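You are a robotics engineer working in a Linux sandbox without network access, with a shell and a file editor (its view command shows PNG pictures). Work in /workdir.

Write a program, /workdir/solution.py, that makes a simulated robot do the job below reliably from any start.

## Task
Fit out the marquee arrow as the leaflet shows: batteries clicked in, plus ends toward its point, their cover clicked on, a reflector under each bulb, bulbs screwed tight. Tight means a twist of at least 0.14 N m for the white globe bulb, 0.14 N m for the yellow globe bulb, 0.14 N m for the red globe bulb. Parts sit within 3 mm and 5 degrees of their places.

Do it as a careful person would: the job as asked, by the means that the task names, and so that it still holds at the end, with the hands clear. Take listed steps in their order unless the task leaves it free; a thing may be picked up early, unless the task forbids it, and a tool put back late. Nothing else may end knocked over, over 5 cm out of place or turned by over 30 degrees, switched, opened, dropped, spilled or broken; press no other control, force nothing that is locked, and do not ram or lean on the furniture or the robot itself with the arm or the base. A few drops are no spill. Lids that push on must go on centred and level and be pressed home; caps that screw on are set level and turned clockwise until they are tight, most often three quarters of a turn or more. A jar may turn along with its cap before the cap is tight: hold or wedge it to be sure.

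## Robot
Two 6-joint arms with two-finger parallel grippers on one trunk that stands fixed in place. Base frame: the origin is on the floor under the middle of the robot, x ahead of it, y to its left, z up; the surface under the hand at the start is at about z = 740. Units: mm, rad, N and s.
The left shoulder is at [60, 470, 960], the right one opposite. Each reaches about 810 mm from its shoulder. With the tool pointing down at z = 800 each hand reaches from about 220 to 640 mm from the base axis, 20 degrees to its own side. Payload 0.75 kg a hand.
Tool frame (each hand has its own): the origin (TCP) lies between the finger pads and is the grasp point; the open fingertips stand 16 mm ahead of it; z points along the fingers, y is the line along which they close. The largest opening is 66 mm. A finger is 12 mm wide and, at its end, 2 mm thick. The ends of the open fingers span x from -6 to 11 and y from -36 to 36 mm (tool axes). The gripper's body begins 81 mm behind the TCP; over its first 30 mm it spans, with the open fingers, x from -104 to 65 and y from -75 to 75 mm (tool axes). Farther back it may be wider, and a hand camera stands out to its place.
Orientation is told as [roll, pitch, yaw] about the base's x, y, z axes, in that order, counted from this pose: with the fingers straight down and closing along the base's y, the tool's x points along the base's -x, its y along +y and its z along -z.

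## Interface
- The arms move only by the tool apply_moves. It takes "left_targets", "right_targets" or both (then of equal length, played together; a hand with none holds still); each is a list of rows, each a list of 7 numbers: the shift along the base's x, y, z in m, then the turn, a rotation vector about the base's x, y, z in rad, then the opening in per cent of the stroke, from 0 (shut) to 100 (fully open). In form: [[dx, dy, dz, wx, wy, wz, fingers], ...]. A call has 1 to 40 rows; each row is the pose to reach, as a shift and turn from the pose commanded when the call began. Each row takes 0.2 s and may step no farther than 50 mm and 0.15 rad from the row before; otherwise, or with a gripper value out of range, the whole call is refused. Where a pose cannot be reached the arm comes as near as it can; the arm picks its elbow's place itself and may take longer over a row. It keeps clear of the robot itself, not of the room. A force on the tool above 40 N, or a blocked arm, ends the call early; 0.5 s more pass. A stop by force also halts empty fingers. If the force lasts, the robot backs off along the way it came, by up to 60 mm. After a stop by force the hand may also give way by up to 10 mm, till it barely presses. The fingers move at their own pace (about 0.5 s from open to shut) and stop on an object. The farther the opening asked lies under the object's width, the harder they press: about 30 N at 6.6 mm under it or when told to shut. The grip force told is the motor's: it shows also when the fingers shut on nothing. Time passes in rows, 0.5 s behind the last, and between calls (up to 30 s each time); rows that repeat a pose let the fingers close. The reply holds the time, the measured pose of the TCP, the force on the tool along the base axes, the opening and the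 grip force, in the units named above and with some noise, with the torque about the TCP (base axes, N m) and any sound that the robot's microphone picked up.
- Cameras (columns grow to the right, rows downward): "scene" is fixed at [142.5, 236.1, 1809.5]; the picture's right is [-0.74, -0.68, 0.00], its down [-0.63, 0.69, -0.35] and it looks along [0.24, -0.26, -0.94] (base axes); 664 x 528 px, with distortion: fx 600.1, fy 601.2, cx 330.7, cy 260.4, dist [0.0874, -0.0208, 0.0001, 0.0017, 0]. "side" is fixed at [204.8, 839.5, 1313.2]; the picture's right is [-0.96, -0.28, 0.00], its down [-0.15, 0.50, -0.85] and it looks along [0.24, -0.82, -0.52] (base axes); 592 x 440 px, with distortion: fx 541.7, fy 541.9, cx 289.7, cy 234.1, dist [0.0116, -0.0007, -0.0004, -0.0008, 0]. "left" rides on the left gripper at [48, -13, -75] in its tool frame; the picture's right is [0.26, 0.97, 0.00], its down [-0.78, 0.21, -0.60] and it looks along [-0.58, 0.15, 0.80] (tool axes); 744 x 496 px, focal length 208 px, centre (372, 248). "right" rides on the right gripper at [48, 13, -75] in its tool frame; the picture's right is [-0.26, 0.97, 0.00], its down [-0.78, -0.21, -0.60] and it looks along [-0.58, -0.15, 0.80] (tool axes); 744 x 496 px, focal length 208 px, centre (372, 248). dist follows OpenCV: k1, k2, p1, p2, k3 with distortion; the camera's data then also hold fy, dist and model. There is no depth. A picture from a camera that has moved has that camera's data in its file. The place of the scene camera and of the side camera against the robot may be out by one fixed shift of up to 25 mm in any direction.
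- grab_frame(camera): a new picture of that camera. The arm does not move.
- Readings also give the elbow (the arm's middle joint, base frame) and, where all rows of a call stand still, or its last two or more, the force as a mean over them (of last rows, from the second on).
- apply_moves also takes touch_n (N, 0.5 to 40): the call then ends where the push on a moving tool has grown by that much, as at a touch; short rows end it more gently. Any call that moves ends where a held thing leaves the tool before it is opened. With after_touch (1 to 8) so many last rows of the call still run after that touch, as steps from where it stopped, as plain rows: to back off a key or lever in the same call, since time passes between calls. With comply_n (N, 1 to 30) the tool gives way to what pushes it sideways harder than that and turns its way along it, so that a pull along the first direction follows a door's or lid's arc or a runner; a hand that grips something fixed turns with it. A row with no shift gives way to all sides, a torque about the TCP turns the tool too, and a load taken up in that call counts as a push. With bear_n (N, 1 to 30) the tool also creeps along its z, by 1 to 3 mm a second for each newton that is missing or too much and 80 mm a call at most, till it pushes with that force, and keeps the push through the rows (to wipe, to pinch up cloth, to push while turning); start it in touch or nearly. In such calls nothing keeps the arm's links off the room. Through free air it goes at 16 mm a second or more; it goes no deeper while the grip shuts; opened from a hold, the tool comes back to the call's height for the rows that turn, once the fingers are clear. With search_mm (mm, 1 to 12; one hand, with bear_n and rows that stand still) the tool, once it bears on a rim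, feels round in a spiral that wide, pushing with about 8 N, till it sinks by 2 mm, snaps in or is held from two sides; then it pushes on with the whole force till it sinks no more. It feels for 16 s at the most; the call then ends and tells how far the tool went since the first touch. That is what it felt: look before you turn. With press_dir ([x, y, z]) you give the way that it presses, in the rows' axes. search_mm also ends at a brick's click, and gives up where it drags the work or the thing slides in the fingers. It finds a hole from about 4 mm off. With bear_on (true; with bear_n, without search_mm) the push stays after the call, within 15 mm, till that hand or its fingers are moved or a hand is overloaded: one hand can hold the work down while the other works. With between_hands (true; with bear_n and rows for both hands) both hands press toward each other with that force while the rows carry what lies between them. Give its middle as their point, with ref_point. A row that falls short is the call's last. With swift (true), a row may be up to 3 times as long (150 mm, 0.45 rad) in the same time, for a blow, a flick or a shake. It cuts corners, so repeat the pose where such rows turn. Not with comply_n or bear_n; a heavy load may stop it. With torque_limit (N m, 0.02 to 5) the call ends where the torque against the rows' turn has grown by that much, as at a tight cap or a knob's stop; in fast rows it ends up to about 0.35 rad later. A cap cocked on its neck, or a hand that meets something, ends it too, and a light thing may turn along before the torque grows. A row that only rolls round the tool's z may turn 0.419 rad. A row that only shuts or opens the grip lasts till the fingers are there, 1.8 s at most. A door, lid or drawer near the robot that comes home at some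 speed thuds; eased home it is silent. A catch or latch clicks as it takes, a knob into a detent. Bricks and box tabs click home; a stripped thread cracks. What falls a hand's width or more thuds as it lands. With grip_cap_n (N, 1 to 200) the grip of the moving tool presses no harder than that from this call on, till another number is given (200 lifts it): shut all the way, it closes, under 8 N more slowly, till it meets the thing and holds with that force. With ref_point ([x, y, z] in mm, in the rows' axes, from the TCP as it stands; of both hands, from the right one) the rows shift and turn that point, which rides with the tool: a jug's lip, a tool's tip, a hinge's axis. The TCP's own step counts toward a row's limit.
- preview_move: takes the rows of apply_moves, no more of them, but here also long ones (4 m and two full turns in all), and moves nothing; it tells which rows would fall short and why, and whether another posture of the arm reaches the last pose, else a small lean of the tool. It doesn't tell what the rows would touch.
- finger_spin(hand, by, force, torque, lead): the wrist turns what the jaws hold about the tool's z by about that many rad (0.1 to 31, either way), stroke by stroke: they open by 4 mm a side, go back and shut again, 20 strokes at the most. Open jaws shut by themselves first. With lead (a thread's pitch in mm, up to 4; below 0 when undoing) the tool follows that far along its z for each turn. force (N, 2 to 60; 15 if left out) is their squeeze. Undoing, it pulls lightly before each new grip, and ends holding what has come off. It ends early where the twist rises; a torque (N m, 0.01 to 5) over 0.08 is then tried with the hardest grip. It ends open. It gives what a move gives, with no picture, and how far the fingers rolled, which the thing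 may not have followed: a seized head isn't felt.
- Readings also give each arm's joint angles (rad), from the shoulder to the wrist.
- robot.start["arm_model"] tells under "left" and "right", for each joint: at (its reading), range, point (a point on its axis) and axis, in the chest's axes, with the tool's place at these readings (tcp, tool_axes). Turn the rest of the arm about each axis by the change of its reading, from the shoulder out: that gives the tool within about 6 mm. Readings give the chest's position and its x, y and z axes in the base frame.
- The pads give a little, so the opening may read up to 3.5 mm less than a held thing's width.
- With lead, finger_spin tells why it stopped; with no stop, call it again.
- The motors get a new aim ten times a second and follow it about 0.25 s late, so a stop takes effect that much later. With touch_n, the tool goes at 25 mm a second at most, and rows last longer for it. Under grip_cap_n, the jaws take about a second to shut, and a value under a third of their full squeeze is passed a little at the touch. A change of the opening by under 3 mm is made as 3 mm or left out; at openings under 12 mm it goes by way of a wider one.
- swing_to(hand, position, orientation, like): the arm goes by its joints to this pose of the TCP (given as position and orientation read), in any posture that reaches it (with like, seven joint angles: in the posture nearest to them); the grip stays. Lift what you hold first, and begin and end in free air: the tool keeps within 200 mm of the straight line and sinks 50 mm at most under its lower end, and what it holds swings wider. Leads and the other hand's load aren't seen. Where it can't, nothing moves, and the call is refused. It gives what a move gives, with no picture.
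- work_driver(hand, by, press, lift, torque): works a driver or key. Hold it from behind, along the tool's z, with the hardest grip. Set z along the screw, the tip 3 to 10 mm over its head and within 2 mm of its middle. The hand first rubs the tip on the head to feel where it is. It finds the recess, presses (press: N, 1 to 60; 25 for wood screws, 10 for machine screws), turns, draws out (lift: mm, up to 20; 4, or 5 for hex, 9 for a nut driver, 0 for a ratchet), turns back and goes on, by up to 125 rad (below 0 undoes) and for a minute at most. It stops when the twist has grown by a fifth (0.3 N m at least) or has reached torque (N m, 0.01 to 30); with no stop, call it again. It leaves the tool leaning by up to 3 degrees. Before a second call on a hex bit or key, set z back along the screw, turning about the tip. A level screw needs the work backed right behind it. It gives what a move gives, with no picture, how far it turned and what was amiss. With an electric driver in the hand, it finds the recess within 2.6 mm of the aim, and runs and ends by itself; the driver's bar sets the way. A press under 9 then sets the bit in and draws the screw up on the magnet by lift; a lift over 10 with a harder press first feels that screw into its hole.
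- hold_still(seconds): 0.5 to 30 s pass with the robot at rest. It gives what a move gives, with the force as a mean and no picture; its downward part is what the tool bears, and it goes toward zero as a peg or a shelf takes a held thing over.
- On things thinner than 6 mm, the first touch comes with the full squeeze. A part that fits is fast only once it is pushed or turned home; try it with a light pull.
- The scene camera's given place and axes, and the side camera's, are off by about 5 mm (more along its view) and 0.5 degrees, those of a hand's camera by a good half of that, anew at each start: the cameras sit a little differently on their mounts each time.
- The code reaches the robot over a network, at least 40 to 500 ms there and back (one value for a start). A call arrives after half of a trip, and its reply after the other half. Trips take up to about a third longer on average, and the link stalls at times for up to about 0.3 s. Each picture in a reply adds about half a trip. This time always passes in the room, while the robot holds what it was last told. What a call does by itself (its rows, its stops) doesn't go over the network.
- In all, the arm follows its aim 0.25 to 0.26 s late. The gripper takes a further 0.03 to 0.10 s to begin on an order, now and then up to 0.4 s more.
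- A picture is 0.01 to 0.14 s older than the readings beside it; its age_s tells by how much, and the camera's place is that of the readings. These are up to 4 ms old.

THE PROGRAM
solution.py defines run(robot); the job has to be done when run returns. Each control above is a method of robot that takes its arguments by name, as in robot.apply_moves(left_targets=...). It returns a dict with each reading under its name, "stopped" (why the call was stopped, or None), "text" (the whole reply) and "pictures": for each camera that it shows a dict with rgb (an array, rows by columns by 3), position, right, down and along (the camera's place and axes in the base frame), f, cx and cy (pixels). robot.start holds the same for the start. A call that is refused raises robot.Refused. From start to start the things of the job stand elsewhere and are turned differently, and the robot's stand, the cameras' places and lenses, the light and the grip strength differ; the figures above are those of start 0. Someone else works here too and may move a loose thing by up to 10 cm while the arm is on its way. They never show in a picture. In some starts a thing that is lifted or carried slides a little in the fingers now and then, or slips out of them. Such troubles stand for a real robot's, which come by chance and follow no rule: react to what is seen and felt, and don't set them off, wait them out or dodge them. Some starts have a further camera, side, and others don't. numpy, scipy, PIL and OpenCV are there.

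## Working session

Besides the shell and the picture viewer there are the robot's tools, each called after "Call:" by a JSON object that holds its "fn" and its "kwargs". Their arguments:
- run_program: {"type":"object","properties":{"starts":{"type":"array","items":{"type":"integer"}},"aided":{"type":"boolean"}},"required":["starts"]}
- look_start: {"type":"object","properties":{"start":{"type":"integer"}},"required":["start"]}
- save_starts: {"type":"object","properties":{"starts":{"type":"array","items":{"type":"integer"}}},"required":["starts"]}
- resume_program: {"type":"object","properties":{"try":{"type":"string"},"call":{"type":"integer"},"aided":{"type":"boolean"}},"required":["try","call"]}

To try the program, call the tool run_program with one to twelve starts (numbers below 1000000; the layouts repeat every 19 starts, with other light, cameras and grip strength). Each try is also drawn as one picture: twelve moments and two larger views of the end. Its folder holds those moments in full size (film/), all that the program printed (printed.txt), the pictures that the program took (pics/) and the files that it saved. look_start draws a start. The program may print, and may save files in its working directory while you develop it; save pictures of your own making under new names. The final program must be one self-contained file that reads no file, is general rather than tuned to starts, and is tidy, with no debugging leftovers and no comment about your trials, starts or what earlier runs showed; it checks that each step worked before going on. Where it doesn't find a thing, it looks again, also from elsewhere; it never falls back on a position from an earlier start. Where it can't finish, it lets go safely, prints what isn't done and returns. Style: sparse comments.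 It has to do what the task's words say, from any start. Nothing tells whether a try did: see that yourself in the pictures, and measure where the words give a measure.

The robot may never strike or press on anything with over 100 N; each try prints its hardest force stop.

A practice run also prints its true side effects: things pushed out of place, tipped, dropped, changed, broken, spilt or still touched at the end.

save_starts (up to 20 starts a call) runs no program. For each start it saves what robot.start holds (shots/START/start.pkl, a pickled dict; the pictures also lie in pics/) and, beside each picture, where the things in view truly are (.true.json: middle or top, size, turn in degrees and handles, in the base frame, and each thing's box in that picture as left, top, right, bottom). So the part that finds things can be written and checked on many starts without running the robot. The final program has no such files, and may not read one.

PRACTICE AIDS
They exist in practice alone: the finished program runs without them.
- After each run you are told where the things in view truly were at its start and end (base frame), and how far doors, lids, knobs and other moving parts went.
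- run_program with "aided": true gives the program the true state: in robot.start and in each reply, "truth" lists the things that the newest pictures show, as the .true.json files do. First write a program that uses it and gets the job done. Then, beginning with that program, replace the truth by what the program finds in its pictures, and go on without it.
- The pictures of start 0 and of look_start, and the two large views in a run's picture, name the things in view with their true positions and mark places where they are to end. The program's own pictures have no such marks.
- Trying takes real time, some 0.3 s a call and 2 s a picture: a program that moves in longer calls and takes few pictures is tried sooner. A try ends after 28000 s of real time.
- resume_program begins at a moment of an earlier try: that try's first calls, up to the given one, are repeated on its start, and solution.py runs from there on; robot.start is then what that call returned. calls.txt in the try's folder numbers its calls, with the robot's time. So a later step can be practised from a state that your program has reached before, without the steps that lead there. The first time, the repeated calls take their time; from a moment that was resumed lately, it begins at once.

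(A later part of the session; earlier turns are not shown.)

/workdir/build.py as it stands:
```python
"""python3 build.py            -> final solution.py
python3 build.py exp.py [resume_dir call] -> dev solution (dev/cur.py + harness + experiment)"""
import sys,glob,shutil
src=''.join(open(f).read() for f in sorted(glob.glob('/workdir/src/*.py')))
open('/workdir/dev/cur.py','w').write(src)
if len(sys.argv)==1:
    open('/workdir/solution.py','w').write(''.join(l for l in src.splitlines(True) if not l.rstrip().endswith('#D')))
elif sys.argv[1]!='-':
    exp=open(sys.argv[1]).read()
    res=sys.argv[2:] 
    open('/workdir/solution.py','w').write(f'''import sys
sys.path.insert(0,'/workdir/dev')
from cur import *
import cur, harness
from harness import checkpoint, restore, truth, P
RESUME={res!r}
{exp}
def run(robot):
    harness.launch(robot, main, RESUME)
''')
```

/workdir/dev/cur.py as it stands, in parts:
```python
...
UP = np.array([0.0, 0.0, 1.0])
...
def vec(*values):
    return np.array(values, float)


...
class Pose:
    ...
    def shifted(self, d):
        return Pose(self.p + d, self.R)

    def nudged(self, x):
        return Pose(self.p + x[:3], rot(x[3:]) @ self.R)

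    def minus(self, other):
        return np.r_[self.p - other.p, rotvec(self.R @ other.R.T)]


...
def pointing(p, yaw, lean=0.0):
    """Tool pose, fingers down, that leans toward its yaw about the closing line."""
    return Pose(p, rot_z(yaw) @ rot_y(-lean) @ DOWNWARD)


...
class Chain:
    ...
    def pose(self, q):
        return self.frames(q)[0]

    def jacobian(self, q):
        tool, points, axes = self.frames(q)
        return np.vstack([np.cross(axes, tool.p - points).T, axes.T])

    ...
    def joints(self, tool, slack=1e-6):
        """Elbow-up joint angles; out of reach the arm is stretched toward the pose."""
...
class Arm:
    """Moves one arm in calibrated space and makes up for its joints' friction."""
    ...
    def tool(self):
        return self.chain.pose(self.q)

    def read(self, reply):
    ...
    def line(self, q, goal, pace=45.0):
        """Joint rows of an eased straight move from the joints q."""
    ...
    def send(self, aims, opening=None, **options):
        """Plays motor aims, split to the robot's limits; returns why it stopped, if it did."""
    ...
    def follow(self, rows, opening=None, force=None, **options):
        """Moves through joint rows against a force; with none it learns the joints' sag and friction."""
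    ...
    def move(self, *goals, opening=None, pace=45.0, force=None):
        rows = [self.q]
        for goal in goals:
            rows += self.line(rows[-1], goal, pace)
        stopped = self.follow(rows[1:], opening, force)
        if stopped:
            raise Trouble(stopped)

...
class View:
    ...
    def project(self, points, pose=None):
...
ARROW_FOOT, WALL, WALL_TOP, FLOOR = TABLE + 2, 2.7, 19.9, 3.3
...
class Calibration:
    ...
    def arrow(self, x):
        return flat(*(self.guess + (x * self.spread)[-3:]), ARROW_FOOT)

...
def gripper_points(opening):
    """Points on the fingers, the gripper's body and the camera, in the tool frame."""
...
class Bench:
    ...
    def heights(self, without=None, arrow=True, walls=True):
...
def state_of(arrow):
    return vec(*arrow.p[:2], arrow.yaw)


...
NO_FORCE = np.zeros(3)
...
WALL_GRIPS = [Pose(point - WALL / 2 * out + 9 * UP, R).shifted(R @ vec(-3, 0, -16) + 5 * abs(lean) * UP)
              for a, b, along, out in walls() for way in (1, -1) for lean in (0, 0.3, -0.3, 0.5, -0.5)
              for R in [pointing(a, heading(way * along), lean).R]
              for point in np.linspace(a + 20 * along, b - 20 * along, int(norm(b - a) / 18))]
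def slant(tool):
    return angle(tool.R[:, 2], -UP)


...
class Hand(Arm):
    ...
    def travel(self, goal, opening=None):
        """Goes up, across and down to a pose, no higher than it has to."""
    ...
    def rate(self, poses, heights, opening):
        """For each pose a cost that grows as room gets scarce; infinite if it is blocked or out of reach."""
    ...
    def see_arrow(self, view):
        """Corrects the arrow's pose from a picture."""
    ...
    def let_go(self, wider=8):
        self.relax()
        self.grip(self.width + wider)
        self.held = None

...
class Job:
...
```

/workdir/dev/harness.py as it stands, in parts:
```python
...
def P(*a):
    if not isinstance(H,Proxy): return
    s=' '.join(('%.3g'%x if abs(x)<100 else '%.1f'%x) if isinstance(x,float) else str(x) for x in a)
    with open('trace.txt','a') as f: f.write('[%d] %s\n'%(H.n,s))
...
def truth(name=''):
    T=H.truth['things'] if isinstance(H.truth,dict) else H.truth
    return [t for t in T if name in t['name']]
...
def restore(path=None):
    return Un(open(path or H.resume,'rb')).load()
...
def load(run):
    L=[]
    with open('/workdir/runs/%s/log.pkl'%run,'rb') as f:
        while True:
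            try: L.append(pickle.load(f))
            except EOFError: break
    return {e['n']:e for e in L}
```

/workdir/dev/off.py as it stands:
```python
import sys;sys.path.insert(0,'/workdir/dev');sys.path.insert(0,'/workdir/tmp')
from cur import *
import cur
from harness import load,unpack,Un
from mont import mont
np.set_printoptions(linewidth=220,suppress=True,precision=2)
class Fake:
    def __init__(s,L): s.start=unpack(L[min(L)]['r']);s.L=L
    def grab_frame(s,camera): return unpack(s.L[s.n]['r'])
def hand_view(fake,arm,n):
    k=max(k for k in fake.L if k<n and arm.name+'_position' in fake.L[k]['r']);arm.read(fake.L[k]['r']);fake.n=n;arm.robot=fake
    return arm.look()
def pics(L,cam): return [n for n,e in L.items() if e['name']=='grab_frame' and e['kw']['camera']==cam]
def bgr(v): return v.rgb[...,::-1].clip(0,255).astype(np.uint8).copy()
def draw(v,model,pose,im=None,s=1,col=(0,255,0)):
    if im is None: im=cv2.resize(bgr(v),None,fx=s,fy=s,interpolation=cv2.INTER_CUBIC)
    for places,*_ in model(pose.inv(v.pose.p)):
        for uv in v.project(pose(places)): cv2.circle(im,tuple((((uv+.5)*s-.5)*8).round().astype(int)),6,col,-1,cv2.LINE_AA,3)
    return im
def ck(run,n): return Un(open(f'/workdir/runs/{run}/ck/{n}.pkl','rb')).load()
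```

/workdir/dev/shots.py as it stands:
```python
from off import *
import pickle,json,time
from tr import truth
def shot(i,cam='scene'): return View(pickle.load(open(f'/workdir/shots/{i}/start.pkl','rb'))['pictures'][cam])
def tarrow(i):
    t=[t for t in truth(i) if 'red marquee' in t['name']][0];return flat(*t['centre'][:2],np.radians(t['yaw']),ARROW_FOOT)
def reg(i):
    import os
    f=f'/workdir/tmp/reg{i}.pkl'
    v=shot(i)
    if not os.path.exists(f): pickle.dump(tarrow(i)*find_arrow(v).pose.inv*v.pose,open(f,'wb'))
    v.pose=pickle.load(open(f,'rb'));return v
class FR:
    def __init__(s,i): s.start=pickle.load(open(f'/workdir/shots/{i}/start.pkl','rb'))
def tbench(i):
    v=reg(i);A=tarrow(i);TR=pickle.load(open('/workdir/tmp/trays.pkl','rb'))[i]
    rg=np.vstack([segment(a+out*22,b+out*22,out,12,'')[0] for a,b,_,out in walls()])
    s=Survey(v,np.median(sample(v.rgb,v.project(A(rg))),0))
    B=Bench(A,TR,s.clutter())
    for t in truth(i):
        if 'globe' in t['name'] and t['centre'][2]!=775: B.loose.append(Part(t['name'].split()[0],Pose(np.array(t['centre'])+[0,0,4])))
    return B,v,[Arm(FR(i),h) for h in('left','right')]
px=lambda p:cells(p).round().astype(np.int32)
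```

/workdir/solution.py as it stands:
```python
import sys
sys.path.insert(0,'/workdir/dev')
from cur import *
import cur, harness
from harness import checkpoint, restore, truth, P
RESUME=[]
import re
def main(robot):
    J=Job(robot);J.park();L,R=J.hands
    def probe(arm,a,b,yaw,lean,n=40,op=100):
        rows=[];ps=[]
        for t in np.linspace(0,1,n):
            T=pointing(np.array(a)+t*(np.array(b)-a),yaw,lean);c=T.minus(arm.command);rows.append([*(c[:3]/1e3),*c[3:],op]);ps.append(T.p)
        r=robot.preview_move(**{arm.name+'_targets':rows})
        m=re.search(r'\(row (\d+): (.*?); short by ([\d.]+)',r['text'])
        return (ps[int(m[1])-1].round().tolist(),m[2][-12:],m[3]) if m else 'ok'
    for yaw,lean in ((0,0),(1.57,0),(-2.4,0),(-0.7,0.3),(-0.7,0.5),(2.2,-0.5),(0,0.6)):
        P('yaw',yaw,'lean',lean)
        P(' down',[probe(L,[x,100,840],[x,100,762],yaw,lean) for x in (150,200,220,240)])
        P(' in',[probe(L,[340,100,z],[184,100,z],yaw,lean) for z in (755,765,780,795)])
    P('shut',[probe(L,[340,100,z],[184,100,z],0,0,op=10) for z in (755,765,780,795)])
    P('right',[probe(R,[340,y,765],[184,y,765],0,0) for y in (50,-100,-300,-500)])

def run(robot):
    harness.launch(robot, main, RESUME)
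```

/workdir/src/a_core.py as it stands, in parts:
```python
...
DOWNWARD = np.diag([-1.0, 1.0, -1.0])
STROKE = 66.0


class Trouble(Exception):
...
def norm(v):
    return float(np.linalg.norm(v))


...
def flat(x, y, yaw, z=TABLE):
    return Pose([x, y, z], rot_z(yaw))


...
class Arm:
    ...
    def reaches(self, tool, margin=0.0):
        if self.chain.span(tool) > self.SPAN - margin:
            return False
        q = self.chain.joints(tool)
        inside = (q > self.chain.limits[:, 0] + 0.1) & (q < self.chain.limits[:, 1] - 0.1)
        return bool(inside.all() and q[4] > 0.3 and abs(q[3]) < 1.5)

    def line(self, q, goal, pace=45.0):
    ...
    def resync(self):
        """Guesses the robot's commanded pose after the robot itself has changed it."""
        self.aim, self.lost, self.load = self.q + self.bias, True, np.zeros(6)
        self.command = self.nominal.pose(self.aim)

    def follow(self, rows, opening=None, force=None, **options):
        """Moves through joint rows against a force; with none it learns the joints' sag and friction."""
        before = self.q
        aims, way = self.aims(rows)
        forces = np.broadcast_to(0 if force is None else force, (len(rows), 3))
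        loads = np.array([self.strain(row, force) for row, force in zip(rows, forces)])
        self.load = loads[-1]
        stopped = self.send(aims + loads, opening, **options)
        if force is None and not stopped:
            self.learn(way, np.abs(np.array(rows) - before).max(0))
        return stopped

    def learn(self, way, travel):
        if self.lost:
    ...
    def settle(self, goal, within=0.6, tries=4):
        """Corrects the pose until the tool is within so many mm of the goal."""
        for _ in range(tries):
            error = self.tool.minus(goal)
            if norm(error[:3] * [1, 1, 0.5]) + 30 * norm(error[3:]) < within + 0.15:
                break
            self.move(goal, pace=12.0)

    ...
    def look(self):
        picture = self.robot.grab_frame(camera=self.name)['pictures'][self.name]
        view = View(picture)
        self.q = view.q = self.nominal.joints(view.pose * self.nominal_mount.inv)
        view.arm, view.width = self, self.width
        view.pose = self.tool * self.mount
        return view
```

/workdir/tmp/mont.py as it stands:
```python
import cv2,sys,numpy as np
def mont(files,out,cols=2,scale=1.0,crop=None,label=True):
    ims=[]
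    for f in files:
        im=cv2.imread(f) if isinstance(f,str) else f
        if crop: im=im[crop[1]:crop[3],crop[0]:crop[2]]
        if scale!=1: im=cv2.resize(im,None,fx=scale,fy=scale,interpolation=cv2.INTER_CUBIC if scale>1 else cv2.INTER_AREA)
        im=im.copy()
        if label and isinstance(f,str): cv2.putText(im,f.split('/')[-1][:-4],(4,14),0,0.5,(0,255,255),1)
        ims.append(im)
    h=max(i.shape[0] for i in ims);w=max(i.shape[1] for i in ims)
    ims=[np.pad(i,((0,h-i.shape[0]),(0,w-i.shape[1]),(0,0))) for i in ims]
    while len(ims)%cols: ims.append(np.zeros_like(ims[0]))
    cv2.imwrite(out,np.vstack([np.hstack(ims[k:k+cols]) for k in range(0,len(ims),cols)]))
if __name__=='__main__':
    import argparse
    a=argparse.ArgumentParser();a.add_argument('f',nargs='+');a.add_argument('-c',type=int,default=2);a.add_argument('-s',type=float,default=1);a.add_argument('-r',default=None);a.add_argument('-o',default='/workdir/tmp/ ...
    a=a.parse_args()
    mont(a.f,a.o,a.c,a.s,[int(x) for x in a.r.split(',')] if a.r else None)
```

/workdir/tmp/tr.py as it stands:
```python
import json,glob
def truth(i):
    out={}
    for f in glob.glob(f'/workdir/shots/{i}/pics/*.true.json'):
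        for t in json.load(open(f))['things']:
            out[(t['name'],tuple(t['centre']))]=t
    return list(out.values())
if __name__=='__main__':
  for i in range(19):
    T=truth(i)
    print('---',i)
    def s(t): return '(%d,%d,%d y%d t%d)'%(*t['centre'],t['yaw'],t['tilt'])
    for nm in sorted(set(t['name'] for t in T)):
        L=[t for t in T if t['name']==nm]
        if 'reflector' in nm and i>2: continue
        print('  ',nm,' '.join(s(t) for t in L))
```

```bash
cd /workdir && ./py -c "
from shots import *
ims=[]
for i in (1,17):
    v=shot(i,'side');im=bgr(v)
    for x,z,c in ((170,830,(0,0,255)),(170,740,(0,255,0)),(150,815,(255,0,0))):
        uv=v.project(np.array([[x,y,z] for y in range(-600,600,50)],float))
        for p in uv: cv2.circle(im,tuple(p.round().astype(int)),1,c,-1)
    ims.append(im)
mont(ims,'tmp/a.png',2,1.4)"
```

```text
(no output)
```

View /workdir/tmp/a.png

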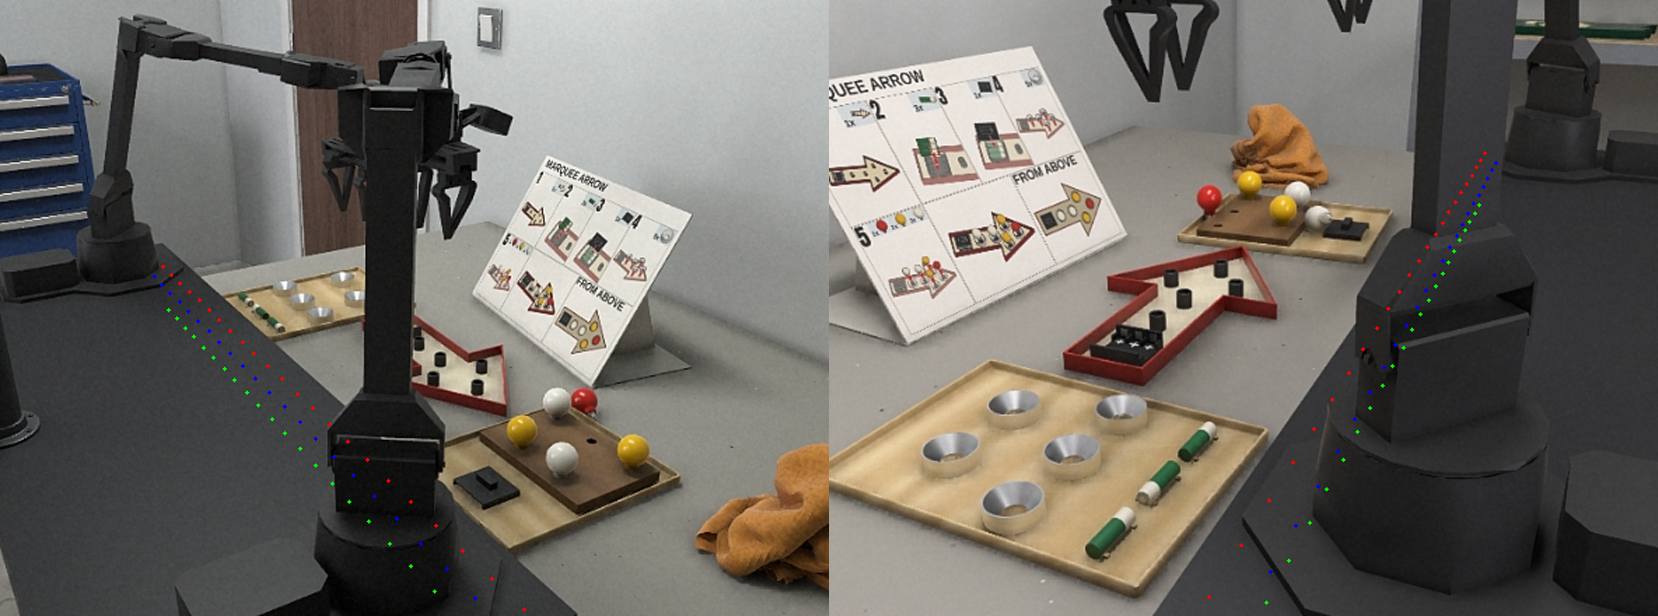

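```bash
cd /workdir && cat > dev/jt.py <<'E'
from off import *
def joints_log(run,name):
    L=load(run);F=Fake(L);arm=Arm(F,name);cmd=arm.command;out=[];lost=False
    for n in sorted(L):
        e=L[n]
        if e['name']!='apply_moves' or name+'_targets' not in e['kw']: continue
        rows=np.array(e['kw'][name+'_targets']);aims=np.array([arm.nominal.joints(cmd.nudged(np.r_[r[:3]*1e3,r[3:6]])) for r in rows])
        cmd=cmd.nudged(np.r_[rows[-1,:3]*1e3,rows[-1,3:6]]);q0=arm.q;arm.read(e['r'])
        out.append(dict(n=n,aims=aims,q0=q0,q=arm.q,lost=lost,F=arm.force,p=arm.nominal.pose(arm.q).p,J=arm.nominal.jacobian(arm.q),t=e['r']['time_s'],w=arm.width))
        if e['r']['stopped']: cmd=arm.nominal.pose(arm.q);lost=True
    return out
if __name__=='__main__':
    import sys
    O=joints_log(sys.argv[1],sys.argv[2]);last=None
    for o in O:
        if int(sys.argv[3])<=o['n']<=int(sys.argv[4]):
            f=lambda v:' '.join('%6.1f'%x for x in v*1e3)
            print(o['n'],len(o['aims']),'daim',f(o['aims'][-1]-last),'| dq',f(o['q']-o['q0']),'| aim-q',f(o['aims'][-1]-o['q']))
        last=o['aims'][-1]
E
./py dev/jt.py 016_start4 left 517 528; ./py dev/jt.py 016_start4 right 285 312
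```

```text
517 2 daim    0.0   31.3   17.5   10.1    0.0   -7.0 | dq    0.6    7.6   -0.5    4.1    7.9    1.0 | aim-q    2.4   14.5    8.7    5.1  -30.7   -8.3
519 2 daim  -12.5  -33.3    7.7    8.2   -9.8  -11.6 | dq   -4.9  -12.2   10.1    8.7  -13.8  -13.4 | aim-q   -5.2   -6.6    6.4    4.6  -26.6   -6.4
520 2 daim   -1.3  102.5   10.7    1.7  -85.0   -1.2 | dq    0.2   77.7   14.7    2.0  -85.4    0.4 | aim-q   -6.7   18.2    2.4    4.3  -26.3   -8.1
522 2 daim   -0.2   20.3  -16.4    0.6  -19.9    0.3 | dq   -6.2   22.0   -2.4    8.7  -14.5   -5.5 | aim-q   -0.8   16.6  -11.6   -3.8  -31.7   -2.3
523 2 daim   12.7  -27.2   -0.6   -7.3   -1.3   11.3 | dq    6.9   -4.3   -5.6  -12.8   -2.3    9.0 | aim-q    5.1   -6.3   -6.6    1.7  -30.7    0.0
524 2 daim  -12.0   27.7   16.1    6.6   -0.6  -11.8 | dq    0.4    2.9    8.2    2.9   -9.2   -1.8 | aim-q   -7.3   18.4    1.2    5.4  -22.2  -10.0
525 2 daim   -0.8   -0.0  -16.2    0.6    5.4   -0.7 | dq   -1.5    3.2   -4.0   -0.2    8.8   -1.3 | aim-q   -6.6   15.2  -10.9    6.2  -25.6   -9.4
526 2 daim    0.2  -26.7   -0.0    0.6   -4.3   -0.4 | dq   -2.5   -4.0   -4.8    2.8    1.9   -4.4 | aim-q   -3.9   -7.5   -6.1    4.0  -31.8   -5.4
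527 2 daim    0.0    0.0    0.0    0.0    0.0    0.0 | dq   -1.3   -4.2   -1.1    4.4   -8.7   -6.5 | aim-q   -2.6   -3.3   -5.0   -0.4  -23.1    1.2
528 2 daim    0.0  -71.0  -12.9   -1.5   71.8    3.6 | dq   -1.2  -64.5  -10.5   -2.3   73.0    3.1 | aim-q   -1.4   -9.9   -7.5    0.4  -24.3    1.7
286 2 daim  -15.0   16.6  -32.7   38.9   10.6  -21.8 | dq  -11.6   24.6  -43.5   29.4   17.7  -14.2 | aim-q   14.3   -5.5    2.3   21.2  -30.6    0.2
288 2 daim   19.0  -50.5   52.0    4.3  -41.2   15.0 | dq    0.1  -22.8   45.9    3.6  -50.6    5.9 | aim-q   33.2  -33.2    8.5   21.8  -21.2    9.3
289 3 daim    5.5   -1.5   -0.0    3.3    8.2  -14.7 | dq   36.2   -1.7   -4.9   18.0   10.2   -0.0 | aim-q    2.6  -33.1   13.3    7.1  -23.1   -5.3
290 3 daim  -19.2   -0.6   -0.8  -10.3    0.3   -1.2 | dq  -13.5    0.9   -0.7   -1.9   -4.0   -5.9 | aim-q   -3.1  -34.5   13.2   -1.2  -18.9   -0.7
291 2 daim   -4.3   -0.8    2.2   -2.0    1.3   14.0 | dq    0.2   -2.4    3.5   -7.2    3.5   10.6 | aim-q   -7.7  -32.9   11.9    4.0  -21.1    2.7
292 4 daim   -3.6   39.2    2.9    8.6  -15.4  -17.3 | dq   -2.2    1.8    6.4    9.7  -11.2  -10.2 | aim-q   -9.0    4.4    8.4    2.9  -25.3   -4.5
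293 2 daim    0.0  -39.3  -14.5   -8.4   15.8   14.4 | dq   -1.5    2.9   -9.3   -2.5   10.0    7.3 | aim-q   -7.5  -37.7    3.2   -2.9  -19.6    2.6
294 2 daim   -2.1   -1.2   13.1   -1.6    0.6  -13.7 | dq    0.2   -3.2    4.6   -2.2   -2.8   -8.3 | aim-q   -9.8  -35.7   11.6   -2.4  -16.2   -2.8
295 2 daim   -2.0   -0.4   -0.0   -1.0    1.2   13.3 | dq   -0.1   -3.2    5.2   -0.4    5.2    3.5 | aim-q  -11.8  -32.9    6.4   -3.0  -20.2    7.0
296 2 daim   -1.9   30.2  -11.8   -0.9   -0.0  -12.8 | dq   -6.5    7.5  -17.7   -7.8    9.5   -1.5 | aim-q   -7.2  -10.2   12.3    3.9  -29.6   -4.4
297 3 daim   -0.0    6.9   17.8   10.4  -15.8   -1.5 | dq   -6.1    1.1    4.2    7.8   -9.0   -1.0 | aim-q   -1.2   -4.4   25.8    6.6  -36.5   -4.9
298 2 daim   14.1  -38.0   -3.0   -9.5    0.0   13.6 | dq    1.6    0.1    0.1   -3.0   -0.5    1.3 | aim-q   11.4  -42.5   22.7    0.1  -35.9    7.4
299 2 daim    1.1   -1.7    2.1    0.0   -0.0    0.0 | dq    0.8   -1.2    1.5   -2.0   -0.5    1.2 | aim-q   11.7  -43.0   23.4    2.1  -35.4    6.2
300 2 daim    0.7   -1.4    1.6    8.2   15.9  -12.0 | dq    1.2   -6.2   10.8    1.2    7.7   -2.0 | aim-q   11.2  -38.2   14.2    9.1  -27.3   -3.8
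301 2 daim   -0.2   -0.0  -12.6    0.0   -6.4   12.8 | dq    5.2    0.2   -9.8    5.5    1.5    2.7 | aim-q    5.8  -38.4   11.4    3.7  -35.1    6.3
302 2 daim  -15.4   -0.0   12.7   -8.5   -2.8  -12.9 | dq   -6.3   -1.6    2.2   -2.4  -10.5   -5.7 | aim-q   -3.4  -36.8   22.0   -2.4  -27.4   -0.9
303 4 daim   15.0   39.2    3.8   -0.3  -11.2   11.3 | dq    0.7    0.1   11.6   -6.3  -14.5    1.9 | aim-q   10.9    2.3   14.2    3.6  -24.0    8.4
304 2 daim    0.4   -0.0  -15.0    8.4   18.3    2.3 | dq   -0.0    4.1   -7.2    1.2   13.9    7.1 | aim-q   11.3   -1.8    6.5   10.8  -19.6    3.6
306 2 daim  -27.3  -37.8   -7.4   36.7   11.5  -45.9 | dq   -8.4   -1.7  -11.0   35.2   16.4  -27.7 | aim-q   -7.6  -37.8   10.1   12.3  -24.4  -14.6
307 2 daim   -1.0    0.0   12.0    0.8   -4.5   -2.4 | dq   -2.3   -4.9    8.7    5.3   -5.5   -9.2 | aim-q   -6.3  -32.9   13.4    7.8  -23.4   -7.9
308 2 daim    0.0   29.8  -12.7   -9.7    5.1    0.0 | dq   -1.7    8.8  -13.1   -2.6   14.2   -4.0 | aim-q   -4.6  -12.0   13.7    0.6  -32.5   -3.9
309 2 daim   14.9  -31.4   12.5    0.0   -6.6   12.3 | dq    3.2   -7.2    8.3   -4.2  -14.8    9.7 | aim-q    7.1  -36.2   17.9    4.9  -24.3   -1.2
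310 4 daim  -15.6   39.5    2.3    9.9  -10.6  -16.4 | dq    0.2    4.2    4.4   11.8   -9.8  -10.3 | aim-q   -8.7   -0.9   15.8    2.9  -25.2   -7.3
311 2 daim    1.4  -43.9    8.0   -9.5   10.2   14.9 | dq   -3.4   -8.1    8.3   -8.2    9.1    5.4 | aim-q   -4.0  -36.7   15.5    1.6  -24.0    2.2
312 2 daim   15.4   30.2  -11.5    9.4    0.0  -12.5 | dq    6.2   -1.1    0.5    1.2   -1.2   -0.9 | aim-q    5.3   -5.4    3.5    9.9  -22.9   -9.3
```

```bash
cd /workdir && cat dev/e2.py; cat > dev/e8.py <<'E'
def main(robot):
    J=Job(robot);L,R=J.hands
    L.move(pointing([420,130,830],-0.8))
    f=lambda v:' '.join('%5.1f'%x for x in v)
    def series(label,fn,n=10):
        Q=[];X=[]
        for k in range(n): fn(k);Q.append(L.q);X.append(L.tool.p)
        P(label,'sd dq',f(np.diff(Q,axis=0).std(0)*1e3),'sd q',f(np.std(Q,0)*1e3),'sd p',f(np.std(X,0)))
    series('still1',lambda k:L.send([L.aim]))
    series('still3',lambda k:L.send([L.aim]*3))
    series('hold',lambda k:L.read(robot.hold_still(seconds=0.5)),4)
    a=L.aim.copy()
    series('tiny',lambda k:L.send([a+vec(0,0,0,0,0,1e-4*(k%2))]))
    def dither(k):
        L.send([a+vec(0,0,0,.02,.02,.02),a])
    series('wrist from +',dither)
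    series('wrist from + hold',lambda k:L.send([a+vec(0,0,0,.02,.02,.02),a,a,a]))
    series('all from +',lambda k:L.send([a+.04,a+.04,a+0.01,a]))
    series('all from + hold',lambda k:L.send([a+.04,a+.04,a+0.01,a,a,a]))
    series('all from + slow',lambda k:L.send([a+.04,a+.04]+[a+t for t in np.linspace(0.02,0,8)]))
    series('touch',lambda k:L.send([a+.04,a+.04,a+0.01,a],touch_n=30))
    series('comply',lambda k:L.send([a+.04,a+.04,a+0.01,a],comply_n=30))
    series('torque',lambda k:L.send([a+.04,a+.04,a+0.01,a],torque_limit=4))
E
python3 build.py dev/e8.py
```

```text
def main(robot):
    R=Arm(robot,'right')
    R.move(pointing([420,-160,830],0.9,0.15))
    for st,rows,kw in [(0,1,{}),(0.00005,1,{}),(0.00005,3,{}),(0.002,1,{}),(0.002,4,{}),(0.002,1,dict(touch_n=30)),(0.002,-6,{})]:
        for k in range(16):
            a=R.aim.copy();a[1]+=st*(-1)**k
            R.send([a]*rows if rows>0 else [R.aim+(a-R.aim)*t for t in np.linspace(0,1,7)[1:]],**kw)
```

Call:
{"fn": "resume_program", "kwargs": {"try": "018_start17", "call": 0, "aided": true}}

```text
refused: call: 1 to 66 in that try
```

```bash
cd /workdir && ls runs | tail -2; cat runs/019*/trace.txt | cut -c1-200 | head -40
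```

```text
017_start1
018_start17cat: 'runs/019*/trace.txt': No such file or directory
```

Call:
{"fn": "resume_program", "kwargs": {"try": "018_start17", "call": 1, "aided": true}}

```text
start 17: the program ran to its end; ended at 213 s after 115 calls; force stops 0; side effects: none; picture: runs/019_start17/film.png
truly, at the start (base frame, mm): red marquee arrow middle [429.0, 44.0, 752.0], turned -90.0 degrees; silver reflector middle [375.0, 462.0, 752.0], turned 87.0 degrees; silver reflector middle [371.0, 384.0, 752.0], turned 87.0 degrees; silver reflector middle [367.0, 306.0, 752.0], turned 87.0 degrees; silver reflector middle [468.0, 421.0, 752.0], turned 87.0 degrees; silver reflector middle [464.0, 337.0, 752.0], turned 87.0 degrees; green battery middle [290.0, 458.0, 751.0], turned -93.0 degrees; green battery middle [286.0, 388.0, 751.0], turned 87.0 degrees; green battery middle [283.0, 318.0, 751.0], turned -93.0 degrees; battery cover middle [325.0, -304.0, 754.0], turned -86.0 degrees; white globe bulb middle [415.0, -338.0, 775.0], turned 93.0 degrees; white globe bulb middle [362.0, -289.0, 766.0], turned -8.0 degrees; yellow globe bulb middle [507.0, -367.0, 775.0], turned 93.0 degrees; yellow globe bulb middle [411.0, -259.0, 775.0], turned 93.0 degrees; red globe bulb middle [537.0, -273.0, 773.0], turned -113.0 degrees; reflector tray middle [396.0, 383.0, 746.0], turned -93.0 degrees
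truly, at the end (base frame, mm): red marquee arrow middle [429.0, 44.0, 752.0], turned -90.0 degrees; silver reflector middle [375.0, 462.0, 752.0], turned 87.0 degrees; silver reflector middle [371.0, 384.0, 752.0], turned 87.0 degrees; silver reflector middle [367.0, 306.0, 752.0], turned 87.0 degrees; silver reflector middle [468.0, 421.0, 752.0], turned 87.0 degrees; silver reflector middle [464.0, 337.0, 752.0], turned 87.0 degrees; green battery middle [290.0, 458.0, 751.0], turned -93.0 degrees; green battery middle [286.0, 388.0, 751.0], turned 87.0 degrees; green battery middle [283.0, 318.0, 751.0], turned -93.0 degrees; battery cover middle [325.0, -304.0, 754.0], turned -86.0 degrees; white globe bulb middle [415.0, -338.0, 775.0], turned 93.0 degrees; white globe bulb middle [362.0, -289.0, 766.0], turned -8.0 degrees; yellow globe bulb middle [507.0, -367.0, 775.0], turned 93.0 degrees; yellow globe bulb middle [411.0, -259.0, 775.0], turned 93.0 degrees; red globe bulb middle [537.0, -273.0, 773.0], turned -113.0 degrees; reflector tray middle [396.0, 383.0, 746.0], turned -93.0 degrees
```

```bash
cd /workdir && ls runs | tail -2; cat runs/019*/trace.txt | grep -v '\] *>' | cut -c1-200 | head -40
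```

```text
018_start17
019_start17
[11] still1 sd dq   0.3   0.6   1.1   0.4   1.1   0.6 sd q   0.4   0.6   1.1   0.4   1.0   0.4 sd p   0.1   0.3   0.1
[21] still3 sd dq   0.1   0.2   0.2   0.0   0.2   0.1 sd q   0.2   0.4   0.6   0.0   0.3   0.2 sd p   0.0   0.2   0.1
[25] hold sd dq   0.1   0.2   0.2   0.0   0.1   0.1 sd q   0.1   0.2   0.1   0.0   0.1   0.1 sd p   0.0   0.0   0.1
[35] tiny sd dq   0.1   0.2   0.4   0.0   0.7   0.1 sd q   0.1   0.7   1.3   0.0   1.1   0.1 sd p   0.1   0.1   0.0
[45] wrist from + sd dq   0.4   0.6   1.4   3.5   5.1   3.5 sd q   0.3   0.8   1.7   2.1   3.2   2.3 sd p   0.5   0.5   0.1
[55] wrist from + hold sd dq   0.4   0.6   1.5   5.1   5.9   1.6 sd q   0.3   0.7   1.1   3.1   3.6   1.5 sd p   0.7   0.6   0.4
[65] all from + sd dq   1.5   3.4   5.8   3.2   5.2   3.3 sd q   1.1   3.8   6.0   2.3   4.6   2.3 sd p   0.8   0.6   1.1
[75] all from + hold sd dq   3.2   3.4   8.3   3.3   8.8   4.3 sd q   2.5   2.9   6.4   2.2   6.1   3.4 sd p   0.7   1.1   0.5
[85] all from + slow sd dq   3.3   3.2   5.0   5.1   5.3   3.3 sd q   1.8   2.1   3.4   3.0   3.6   2.2 sd p   0.8   0.5   0.7
[95] touch sd dq   1.9   2.5   4.7   2.6   3.5   4.8 sd q   1.4   2.1   3.5   1.7   2.8   3.1 sd p   0.4   0.7   0.6
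[105] comply sd dq   1.0   2.0   3.6   2.8   3.0   4.7 sd q   0.9   1.3   2.5   2.4   2.6   3.7 sd p   0.3   0.2   0.2
[115] torque sd dq   2.9   3.7   5.5   3.9   4.2   5.5 sd q   2.2   2.2   3.7   2.4   2.4   3.2 sd p   1.0   0.8   0.9
[115] end; real 102 s cpu 1 s
```

```bash
cd /workdir && cat > dev/e8.py <<'E'
def main(robot):
    J=Job(robot);L,R=J.hands
    rng=np.random.default_rng(0)
    f=lambda v:' '.join('%5.1f'%x for x in v)
    for p in ([420,130,830],[470,60,830]):
      T=pointing(p,-0.8);L.move(T)
      a=L.aim.copy()
      def series(label,fn,n=14):
        Q=[];X=[]
        for k in range(n): fn(k);Q.append(L.q-a);X.append(L.tool.minus(T)*[1,1,1,1e3,1e3,1e3])
        P(label,'mean',f(np.mean(X,0)),'sd',f(np.std(X,0)),'sd q',f(np.std(Q,0)*1e3),'t',L.reply['time_s'])
      for kw in ({},dict(comply_n=30),dict(touch_n=35)):
        series('from+ %s'%kw,lambda k:L.send([a+.04,a+.04,a+0.01,a],**kw))
        def peck(k):
            rows=L.line(L.q,T.shifted(UP*8+rng.normal(size=3)*[1,1,0]),12);L.follow(rows,**kw)
            rows=L.line(L.q,T,4);L.follow(rows,force=NO_FORCE,**kw)
        series('peck %s'%kw,peck)
E
python3 build.py dev/e8.py
```

```text
(no output)
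```

Call:
{"fn": "resume_program", "kwargs": {"try": "018_start17", "call": 1, "aided": true}}

```text
start 17: the program ran to its end; ended at 510 s after 254 calls; force stops 0; side effects: none; picture: runs/020_start17/film.png
truly, at the start (base frame, mm): red marquee arrow middle [429.0, 44.0, 752.0], turned -90.0 degrees; silver reflector middle [375.0, 462.0, 752.0], turned 87.0 degrees; silver reflector middle [371.0, 384.0, 752.0], turned 87.0 degrees; silver reflector middle [367.0, 306.0, 752.0], turned 87.0 degrees; silver reflector middle [468.0, 421.0, 752.0], turned 87.0 degrees; silver reflector middle [464.0, 337.0, 752.0], turned 87.0 degrees; green battery middle [290.0, 458.0, 751.0], turned -93.0 degrees; green battery middle [286.0, 388.0, 751.0], turned 87.0 degrees; green battery middle [283.0, 318.0, 751.0], turned -93.0 degrees; battery cover middle [325.0, -304.0, 754.0], turned -86.0 degrees; white globe bulb middle [415.0, -338.0, 775.0], turned 93.0 degrees; white globe bulb middle [362.0, -289.0, 766.0], turned -8.0 degrees; yellow globe bulb middle [507.0, -367.0, 775.0], turned 93.0 degrees; yellow globe bulb middle [411.0, -259.0, 775.0], turned 93.0 degrees; red globe bulb middle [537.0, -273.0, 773.0], turned -113.0 degrees; reflector tray middle [396.0, 383.0, 746.0], turned -93.0 degrees
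truly, at the end (base frame, mm): red marquee arrow middle [429.0, 44.0, 752.0], turned -90.0 degrees; silver reflector middle [375.0, 462.0, 752.0], turned 87.0 degrees; silver reflector middle [371.0, 384.0, 752.0], turned 87.0 degrees; silver reflector middle [367.0, 306.0, 752.0], turned 87.0 degrees; silver reflector middle [468.0, 421.0, 752.0], turned 87.0 degrees; silver reflector middle [464.0, 337.0, 752.0], turned 87.0 degrees; green battery middle [290.0, 458.0, 751.0], turned -93.0 degrees; green battery middle [286.0, 388.0, 751.0], turned 87.0 degrees; green battery middle [283.0, 318.0, 751.0], turned -93.0 degrees; battery cover middle [325.0, -304.0, 754.0], turned -86.0 degrees; white globe bulb middle [415.0, -338.0, 775.0], turned 93.0 degrees; white globe bulb middle [362.0, -289.0, 766.0], turned -8.0 degrees; yellow globe bulb middle [507.0, -367.0, 775.0], turned 93.0 degrees; yellow globe bulb middle [411.0, -259.0, 775.0], turned 93.0 degrees; red globe bulb middle [537.0, -273.0, 773.0], turned -113.0 degrees; marquee arrow leaflet middle [739.0, 35.0, 873.0], turned -96.0 degrees
```

```bash
cd /workdir && cat runs/020*/trace.txt | grep -v '\] *>' | cut -c1-200 | head -40; grep '\] *>' runs/020*/trace.txt | cut -d'>' -f2 | sort | uniq -c | sort -rn | head -5
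```

```text
[15] from+ {} mean  -7.0   7.3 -24.4  38.0  35.6  -3.0 sd   0.6   0.7   0.9   1.6   1.8   1.9 sd q   1.3   2.7   4.1   2.0   3.5   1.7 t 28.6
[43] peck {} mean  -0.4   0.3  -1.1   1.1   1.5   0.3 sd   0.5   0.9   0.8   2.5   1.7   1.8 sd q   1.0   2.2   4.4   2.3   3.4   1.8 t 68.1
[57] from+ {'comply_n': 30} mean  -6.4   6.9 -24.9  39.8  35.0  -2.5 sd   0.3   0.2   0.2   2.3   1.3   2.2 sd q   0.7   1.7   2.8   2.3   2.5   3.2 t 90.1
[85] peck {'comply_n': 30} mean  -0.3   0.2  -1.2   1.2   0.4  -0.4 sd   0.5   0.4   0.5   2.5   2.6   1.6 sd q   0.9   1.7   2.6   1.7   3.7   2.3 t 129.7
[99] from+ {'touch_n': 35} mean  -5.7   7.5 -24.5  37.6  37.7  -1.4 sd   0.6   0.8   1.0   1.5   2.1   2.2 sd q   1.6   2.5   4.0   1.7   2.3   3.1 t 196.7
[127] peck {'touch_n': 35} mean  -0.5   0.2  -1.2   2.2   0.6   0.2 sd   0.8   1.0   0.8   3.4   3.4   1.8 sd q   1.5   2.2   3.3   1.7   3.0   2.2 t 253.5
[142] from+ {} mean  -4.6   2.2 -18.7  27.1  22.8  -5.3 sd   1.0   0.8   1.1   2.4   2.9   2.1 sd q   1.3   5.7  11.1   2.2   6.7   2.5 t 280.4
[170] peck {} mean  -1.1   1.1  -3.1   5.1   5.2  -0.3 sd   1.1   1.1   1.5   4.8   4.2   2.0 sd q   0.9   2.6   7.2   1.4   5.0   1.8 t 321.4
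[184] from+ {'comply_n': 30} mean  -5.2   3.4 -19.2  28.2  23.8  -4.6 sd   0.6   0.8   1.2   3.1   2.7   2.0 sd q   0.9   2.9   6.4   1.4   4.3   2.1 t 346.0
[212] peck {'comply_n': 30} mean  -0.3   0.8  -1.2   2.4   1.6   0.4 sd   1.1   0.7   2.3   3.6   4.0   1.2 sd q   1.2   3.4   6.6   1.2   4.4   1.8 t 385.9
[226] from+ {'touch_n': 35} mean  -3.6   4.8 -18.4  27.9  22.5  -5.8 sd   1.0   0.7   1.4   4.0   4.0   1.3 sd q   1.1   6.0  11.1   1.0   8.0   1.5 t 456.7
[254] peck {'touch_n': 35} mean   0.1  -0.1   0.2  -0.9  -0.5  -0.1 sd   1.4   0.9   2.1   4.4   5.2   1.6 sd q   1.1   3.7   9.3   2.0   5.7   1.6 t 509.8
[254] end; real 231 s cpu 1 s
```

```bash
cd /workdir && python3 - <<'E'
def sub(f,a,b):
    s=open(f).read(); assert a in s,(f,a); open(f,'w').write(s.replace(a,b,1))
f='/workdir/src/a_core.py'
sub(f,'''        return bool(inside.all() and q[4] > 0.3 and abs(q[3]) < 1.5)
''','''        if not (inside.all() and q[4] > 0.3 and abs(q[3]) < 1.5):
            return False
        if tool.p[0] > PLATE_FRONT + 160:
            return True
        points = self.nominal.pose(q)(gripper_points(STROKE))
        return not ((points[:, 0] < PLATE_FRONT + 8) & (points[:, 2] < PLATE_TOP + 8)).any()
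''')
sub(f,"STROKE = 66.0\n","STROKE = 66.0\nPLATE_FRONT, PLATE_TOP = 177.0, 834.0  # the plate that the arms stand on\n")
sub(f,'''        if force is None and not stopped:
''','''        if force is None and not stopped:
            if not self.lost and norm(self.tool.p - self.chain.pose(rows[-1]).p) > 30:
                self.resync()
                return 'the arm fell short'
''')
E
cat > dev/e8.py <<'E'
def main(robot):
    job=restore();L,R=job.hands;B=job.bench
    def st(l): P(l,'p',L.tool.p,'F',L.force,'T',L.torque,'w',L.width,'model',state_of(L.tool*grip.inv),(L.tool*grip.inv).p[2],truth('red marquee')[0])
    cands=[g for g in WALL_GRIPS if norm(g.p[:2]-[-30,0])<55]
    costs=L.rate([B.arrow*g for g in cands],B.heights(walls=False),14)+[slant(g) for g in cands]
    grip=cands[int(np.argmin(costs))];P(grip.p,slant(grip),costs.min())
    L.travel((B.arrow*grip).shifted(30*UP),30);L.see_arrow(L.look());T=B.arrow*grip
    L.move(T.shifted(15*UP),opening=14);L.move(T,pace=12);L.settle(T,1.5);L.grip(0);grip=B.arrow.inv*L.tool;L.look();st('pinched')
    T=L.tool
    for dz in (5,10,20,30,20,10):
        L.move(T.shifted(dz*UP),force=UP*3);robot.grab_frame(camera='scene');st('lift %d'%dz)
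    a=state_of(B.arrow)
    for d in ([-50,10,0.6],[-50,30,1.0],[0,0,0]):
        A=flat(*(a+d),ARROW_FOOT);L.move((A*grip).shifted(8*UP),force=UP*3,pace=12);robot.grab_frame(camera='scene');st('to %s'%d)
    L.move(T,force=NO_FORCE);L.let_go(12);L.move(T.shifted(50*UP));L.look();st('end')
E
python3 build.py dev/e8.py 016_start1 123
```

```text
(no output)
```

Call:
{"fn": "resume_program", "kwargs": {"try": "016_start1", "call": 123, "aided": true}}

```text
start 1: the program ran to its end; ended at 200 s after 31 calls; force stops 0; side effects: none; picture: runs/021_start1/film.png
truly, at the start (base frame, mm): red marquee arrow middle [446.0, 20.0, 752.0], turned -93.0 degrees; silver reflector middle [363.0, 443.0, 752.0], turned 90.0 degrees; silver reflector middle [363.0, 365.0, 752.0], turned 90.0 degrees; silver reflector middle [363.0, 287.0, 752.0], turned 90.0 degrees; silver reflector middle [482.0, 427.0, 752.0], turned -34.0 degrees; silver reflector middle [458.0, 323.0, 752.0], turned 90.0 degrees; green battery middle [278.0, 435.0, 751.0], turned -90.0 degrees; green battery middle [278.0, 365.0, 751.0], turned 90.0 degrees; green battery middle [278.0, 295.0, 751.0], turned -90.0 degrees; battery cover middle [301.0, -305.0, 754.0], turned -90.0 degrees; white globe bulb middle [388.0, -345.0, 775.0], turned 90.0 degrees; white globe bulb middle [478.0, -231.0, 775.0], turned 90.0 degrees; yellow globe bulb middle [478.0, -379.0, 775.0], turned 90.0 degrees; yellow globe bulb middle [388.0, -265.0, 775.0], turned 90.0 degrees; red globe bulb middle [543.0, -223.0, 755.0], turned 168.0 degrees; reflector tray middle [388.0, 365.0, 746.0], turned -90.0 degrees
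truly, at the end (base frame, mm): red marquee arrow middle [445.0, 25.0, 752.0], turned -90.0 degrees; silver reflector middle [363.0, 443.0, 752.0], turned 90.0 degrees; silver reflector middle [363.0, 365.0, 752.0], turned 90.0 degrees; silver reflector middle [363.0, 287.0, 752.0], turned 90.0 degrees; silver reflector middle [482.0, 427.0, 752.0], turned -34.0 degrees; silver reflector middle [458.0, 323.0, 752.0], turned 90.0 degrees; green battery middle [445.0, 163.0, 756.0], turned -91.0 degrees; green battery middle [463.0, 163.0, 757.0], turned -91.0 degrees; green battery middle [427.0, 163.0, 756.0], turned -91.0 degrees; battery cover middle [301.0, -305.0, 754.0], turned -90.0 degrees; white globe bulb middle [388.0, -345.0, 775.0], turned 90.0 degrees; white globe bulb middle [478.0, -231.0, 775.0], turned 90.0 degrees; yellow globe bulb middle [478.0, -379.0, 775.0], turned 90.0 degrees; yellow globe bulb middle [388.0, -265.0, 775.0], turned 90.0 degrees; red globe bulb middle [543.0, -223.0, 755.0], turned 168.0 degrees; marquee arrow leaflet middle [734.0, 23.0, 873.0], turned -99.0 degrees
```

```bash
cd /workdir && W=400 ./trc 021 | sed "s/'name': 'red marquee arrow', //; s/'size[^]]*\], //; s/, 'box.*//"
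```

```text
[123] [-1.8 -45.55 25.] 2e-06 0.0149
[125] arrow [0.2 -0.11 0.14 0.09 0.25 -0.44] 0.866 187
[131] pinched p [402.59 19.7 766.7] F [2.2 -4.7 -0.7] T [0.16 -0.04 0.13] w 2.9 model [448.14 16.62 -1.61] 742.2 {'centre': [445, 20, 752], 'yaw': -92, 'tilt': 0, 'foot_top_z': [740, 765]}
[133] lift 5 p [402.44 19.59 766.72] F [2.6 -3.7 -4.5] T [-0.21 -0.12 0.06] w 2.9 model [447.91 16.53 -1.61] 742.1 {'centre': [445, 20, 753], 'yaw': -92, 'tilt': 0, 'foot_top_z': [740, 765]}
[135] lift 10 p [401.73 21.38 767.77] F [6.2 -8.1 -5.6] T [-0.31 0.02 -0.15] w 2.9 model [447.14 18.51 -1.61] 743.0 {'centre': [444, 22, 753], 'yaw': -93, 'tilt': 1, 'foot_top_z': [739, 767]}
[137] lift 20 p [400.71 23.75 773.75] F [2.7 -3.5 -12.1] T [-0.26 0.26 -0.12] w 3 model [445.93 21.22 -1.61] 748.6 {'centre': [443, 24, 757], 'yaw': -92, 'tilt': 3, 'foot_top_z': [735, 779]}
[139] lift 30 p [400.2 23.21 783.54] F [2.9 -3.6 -12.1] T [-0.11 0.14 -0.03] w 3.8 model [445.32 20.84 -1.61] 758.2 {'centre': [442, 24, 764], 'yaw': -92, 'tilt': 7, 'foot_top_z': [730, 798]}
[141] lift 20 p [401.49 21.91 783.7] F [2.5 -2.6 -7.1] T [0.15 0.39 0.19] w 3.8 model [446.82 19.37 -1.61] 758.7 {'centre': [443, 23, 764], 'yaw': -91, 'tilt': 7, 'foot_top_z': [730, 798]}
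[143] lift 10 p [399.39 21.27 772.42] F [-2.8 3.7 -4.2] T [0.24 0.31 0.22] w 3 model [444.74 18.49 -1.61] 747.5 {'centre': [442, 22, 756], 'yaw': -91, 'tilt': 2, 'foot_top_z': [737, 775]}
[145] to [-50, 10, 0.6] p [361.5 5.6 768.49] F [9.6 -12.5 -9.8] T [-0.01 0.1 -0.37] w 5.4 model [401.03 28.6 -1.02] 744.1 {'centre': [401, 22, 753], 'yaw': -70, 'tilt': 0, 'foot_top_z': [740, 766]}
[147] to [-50, 30, 1] p [372.14 11.57 771.91] F [-0.9 2.4 -8.9] T [-0.21 0.06 -0.25] w 3 model [399.28 48.36 -0.61] 747.5 {'centre': [397, 51, 755], 'yaw': -36, 'tilt': 2, 'foot_top_z': [738, 772]}
[149] to [0, 0, 0] p [402.26 22.77 770.32] F [-9.4 12.6 -3.] T [-0.17 -0.03 0.39] w 2.9 model [447.51 20.87 -1.59] 745.1 {'centre': [444, 26, 754], 'yaw': -90, 'tilt': 1, 'foot_top_z': [739, 769]}
[154] end p [403.21 20.23 813.48] F [-0.2 0.2 -3.4] T [-0.03 -0.06 0.07] w 14.7 model [448.64 17.26 -1.62] 788.7 {'centre': [445, 25, 752], 'yaw': -90, 'tilt': 0, 'foot_top_z': [740, 765]}
[154] end; real 28 s cpu 1 s
```

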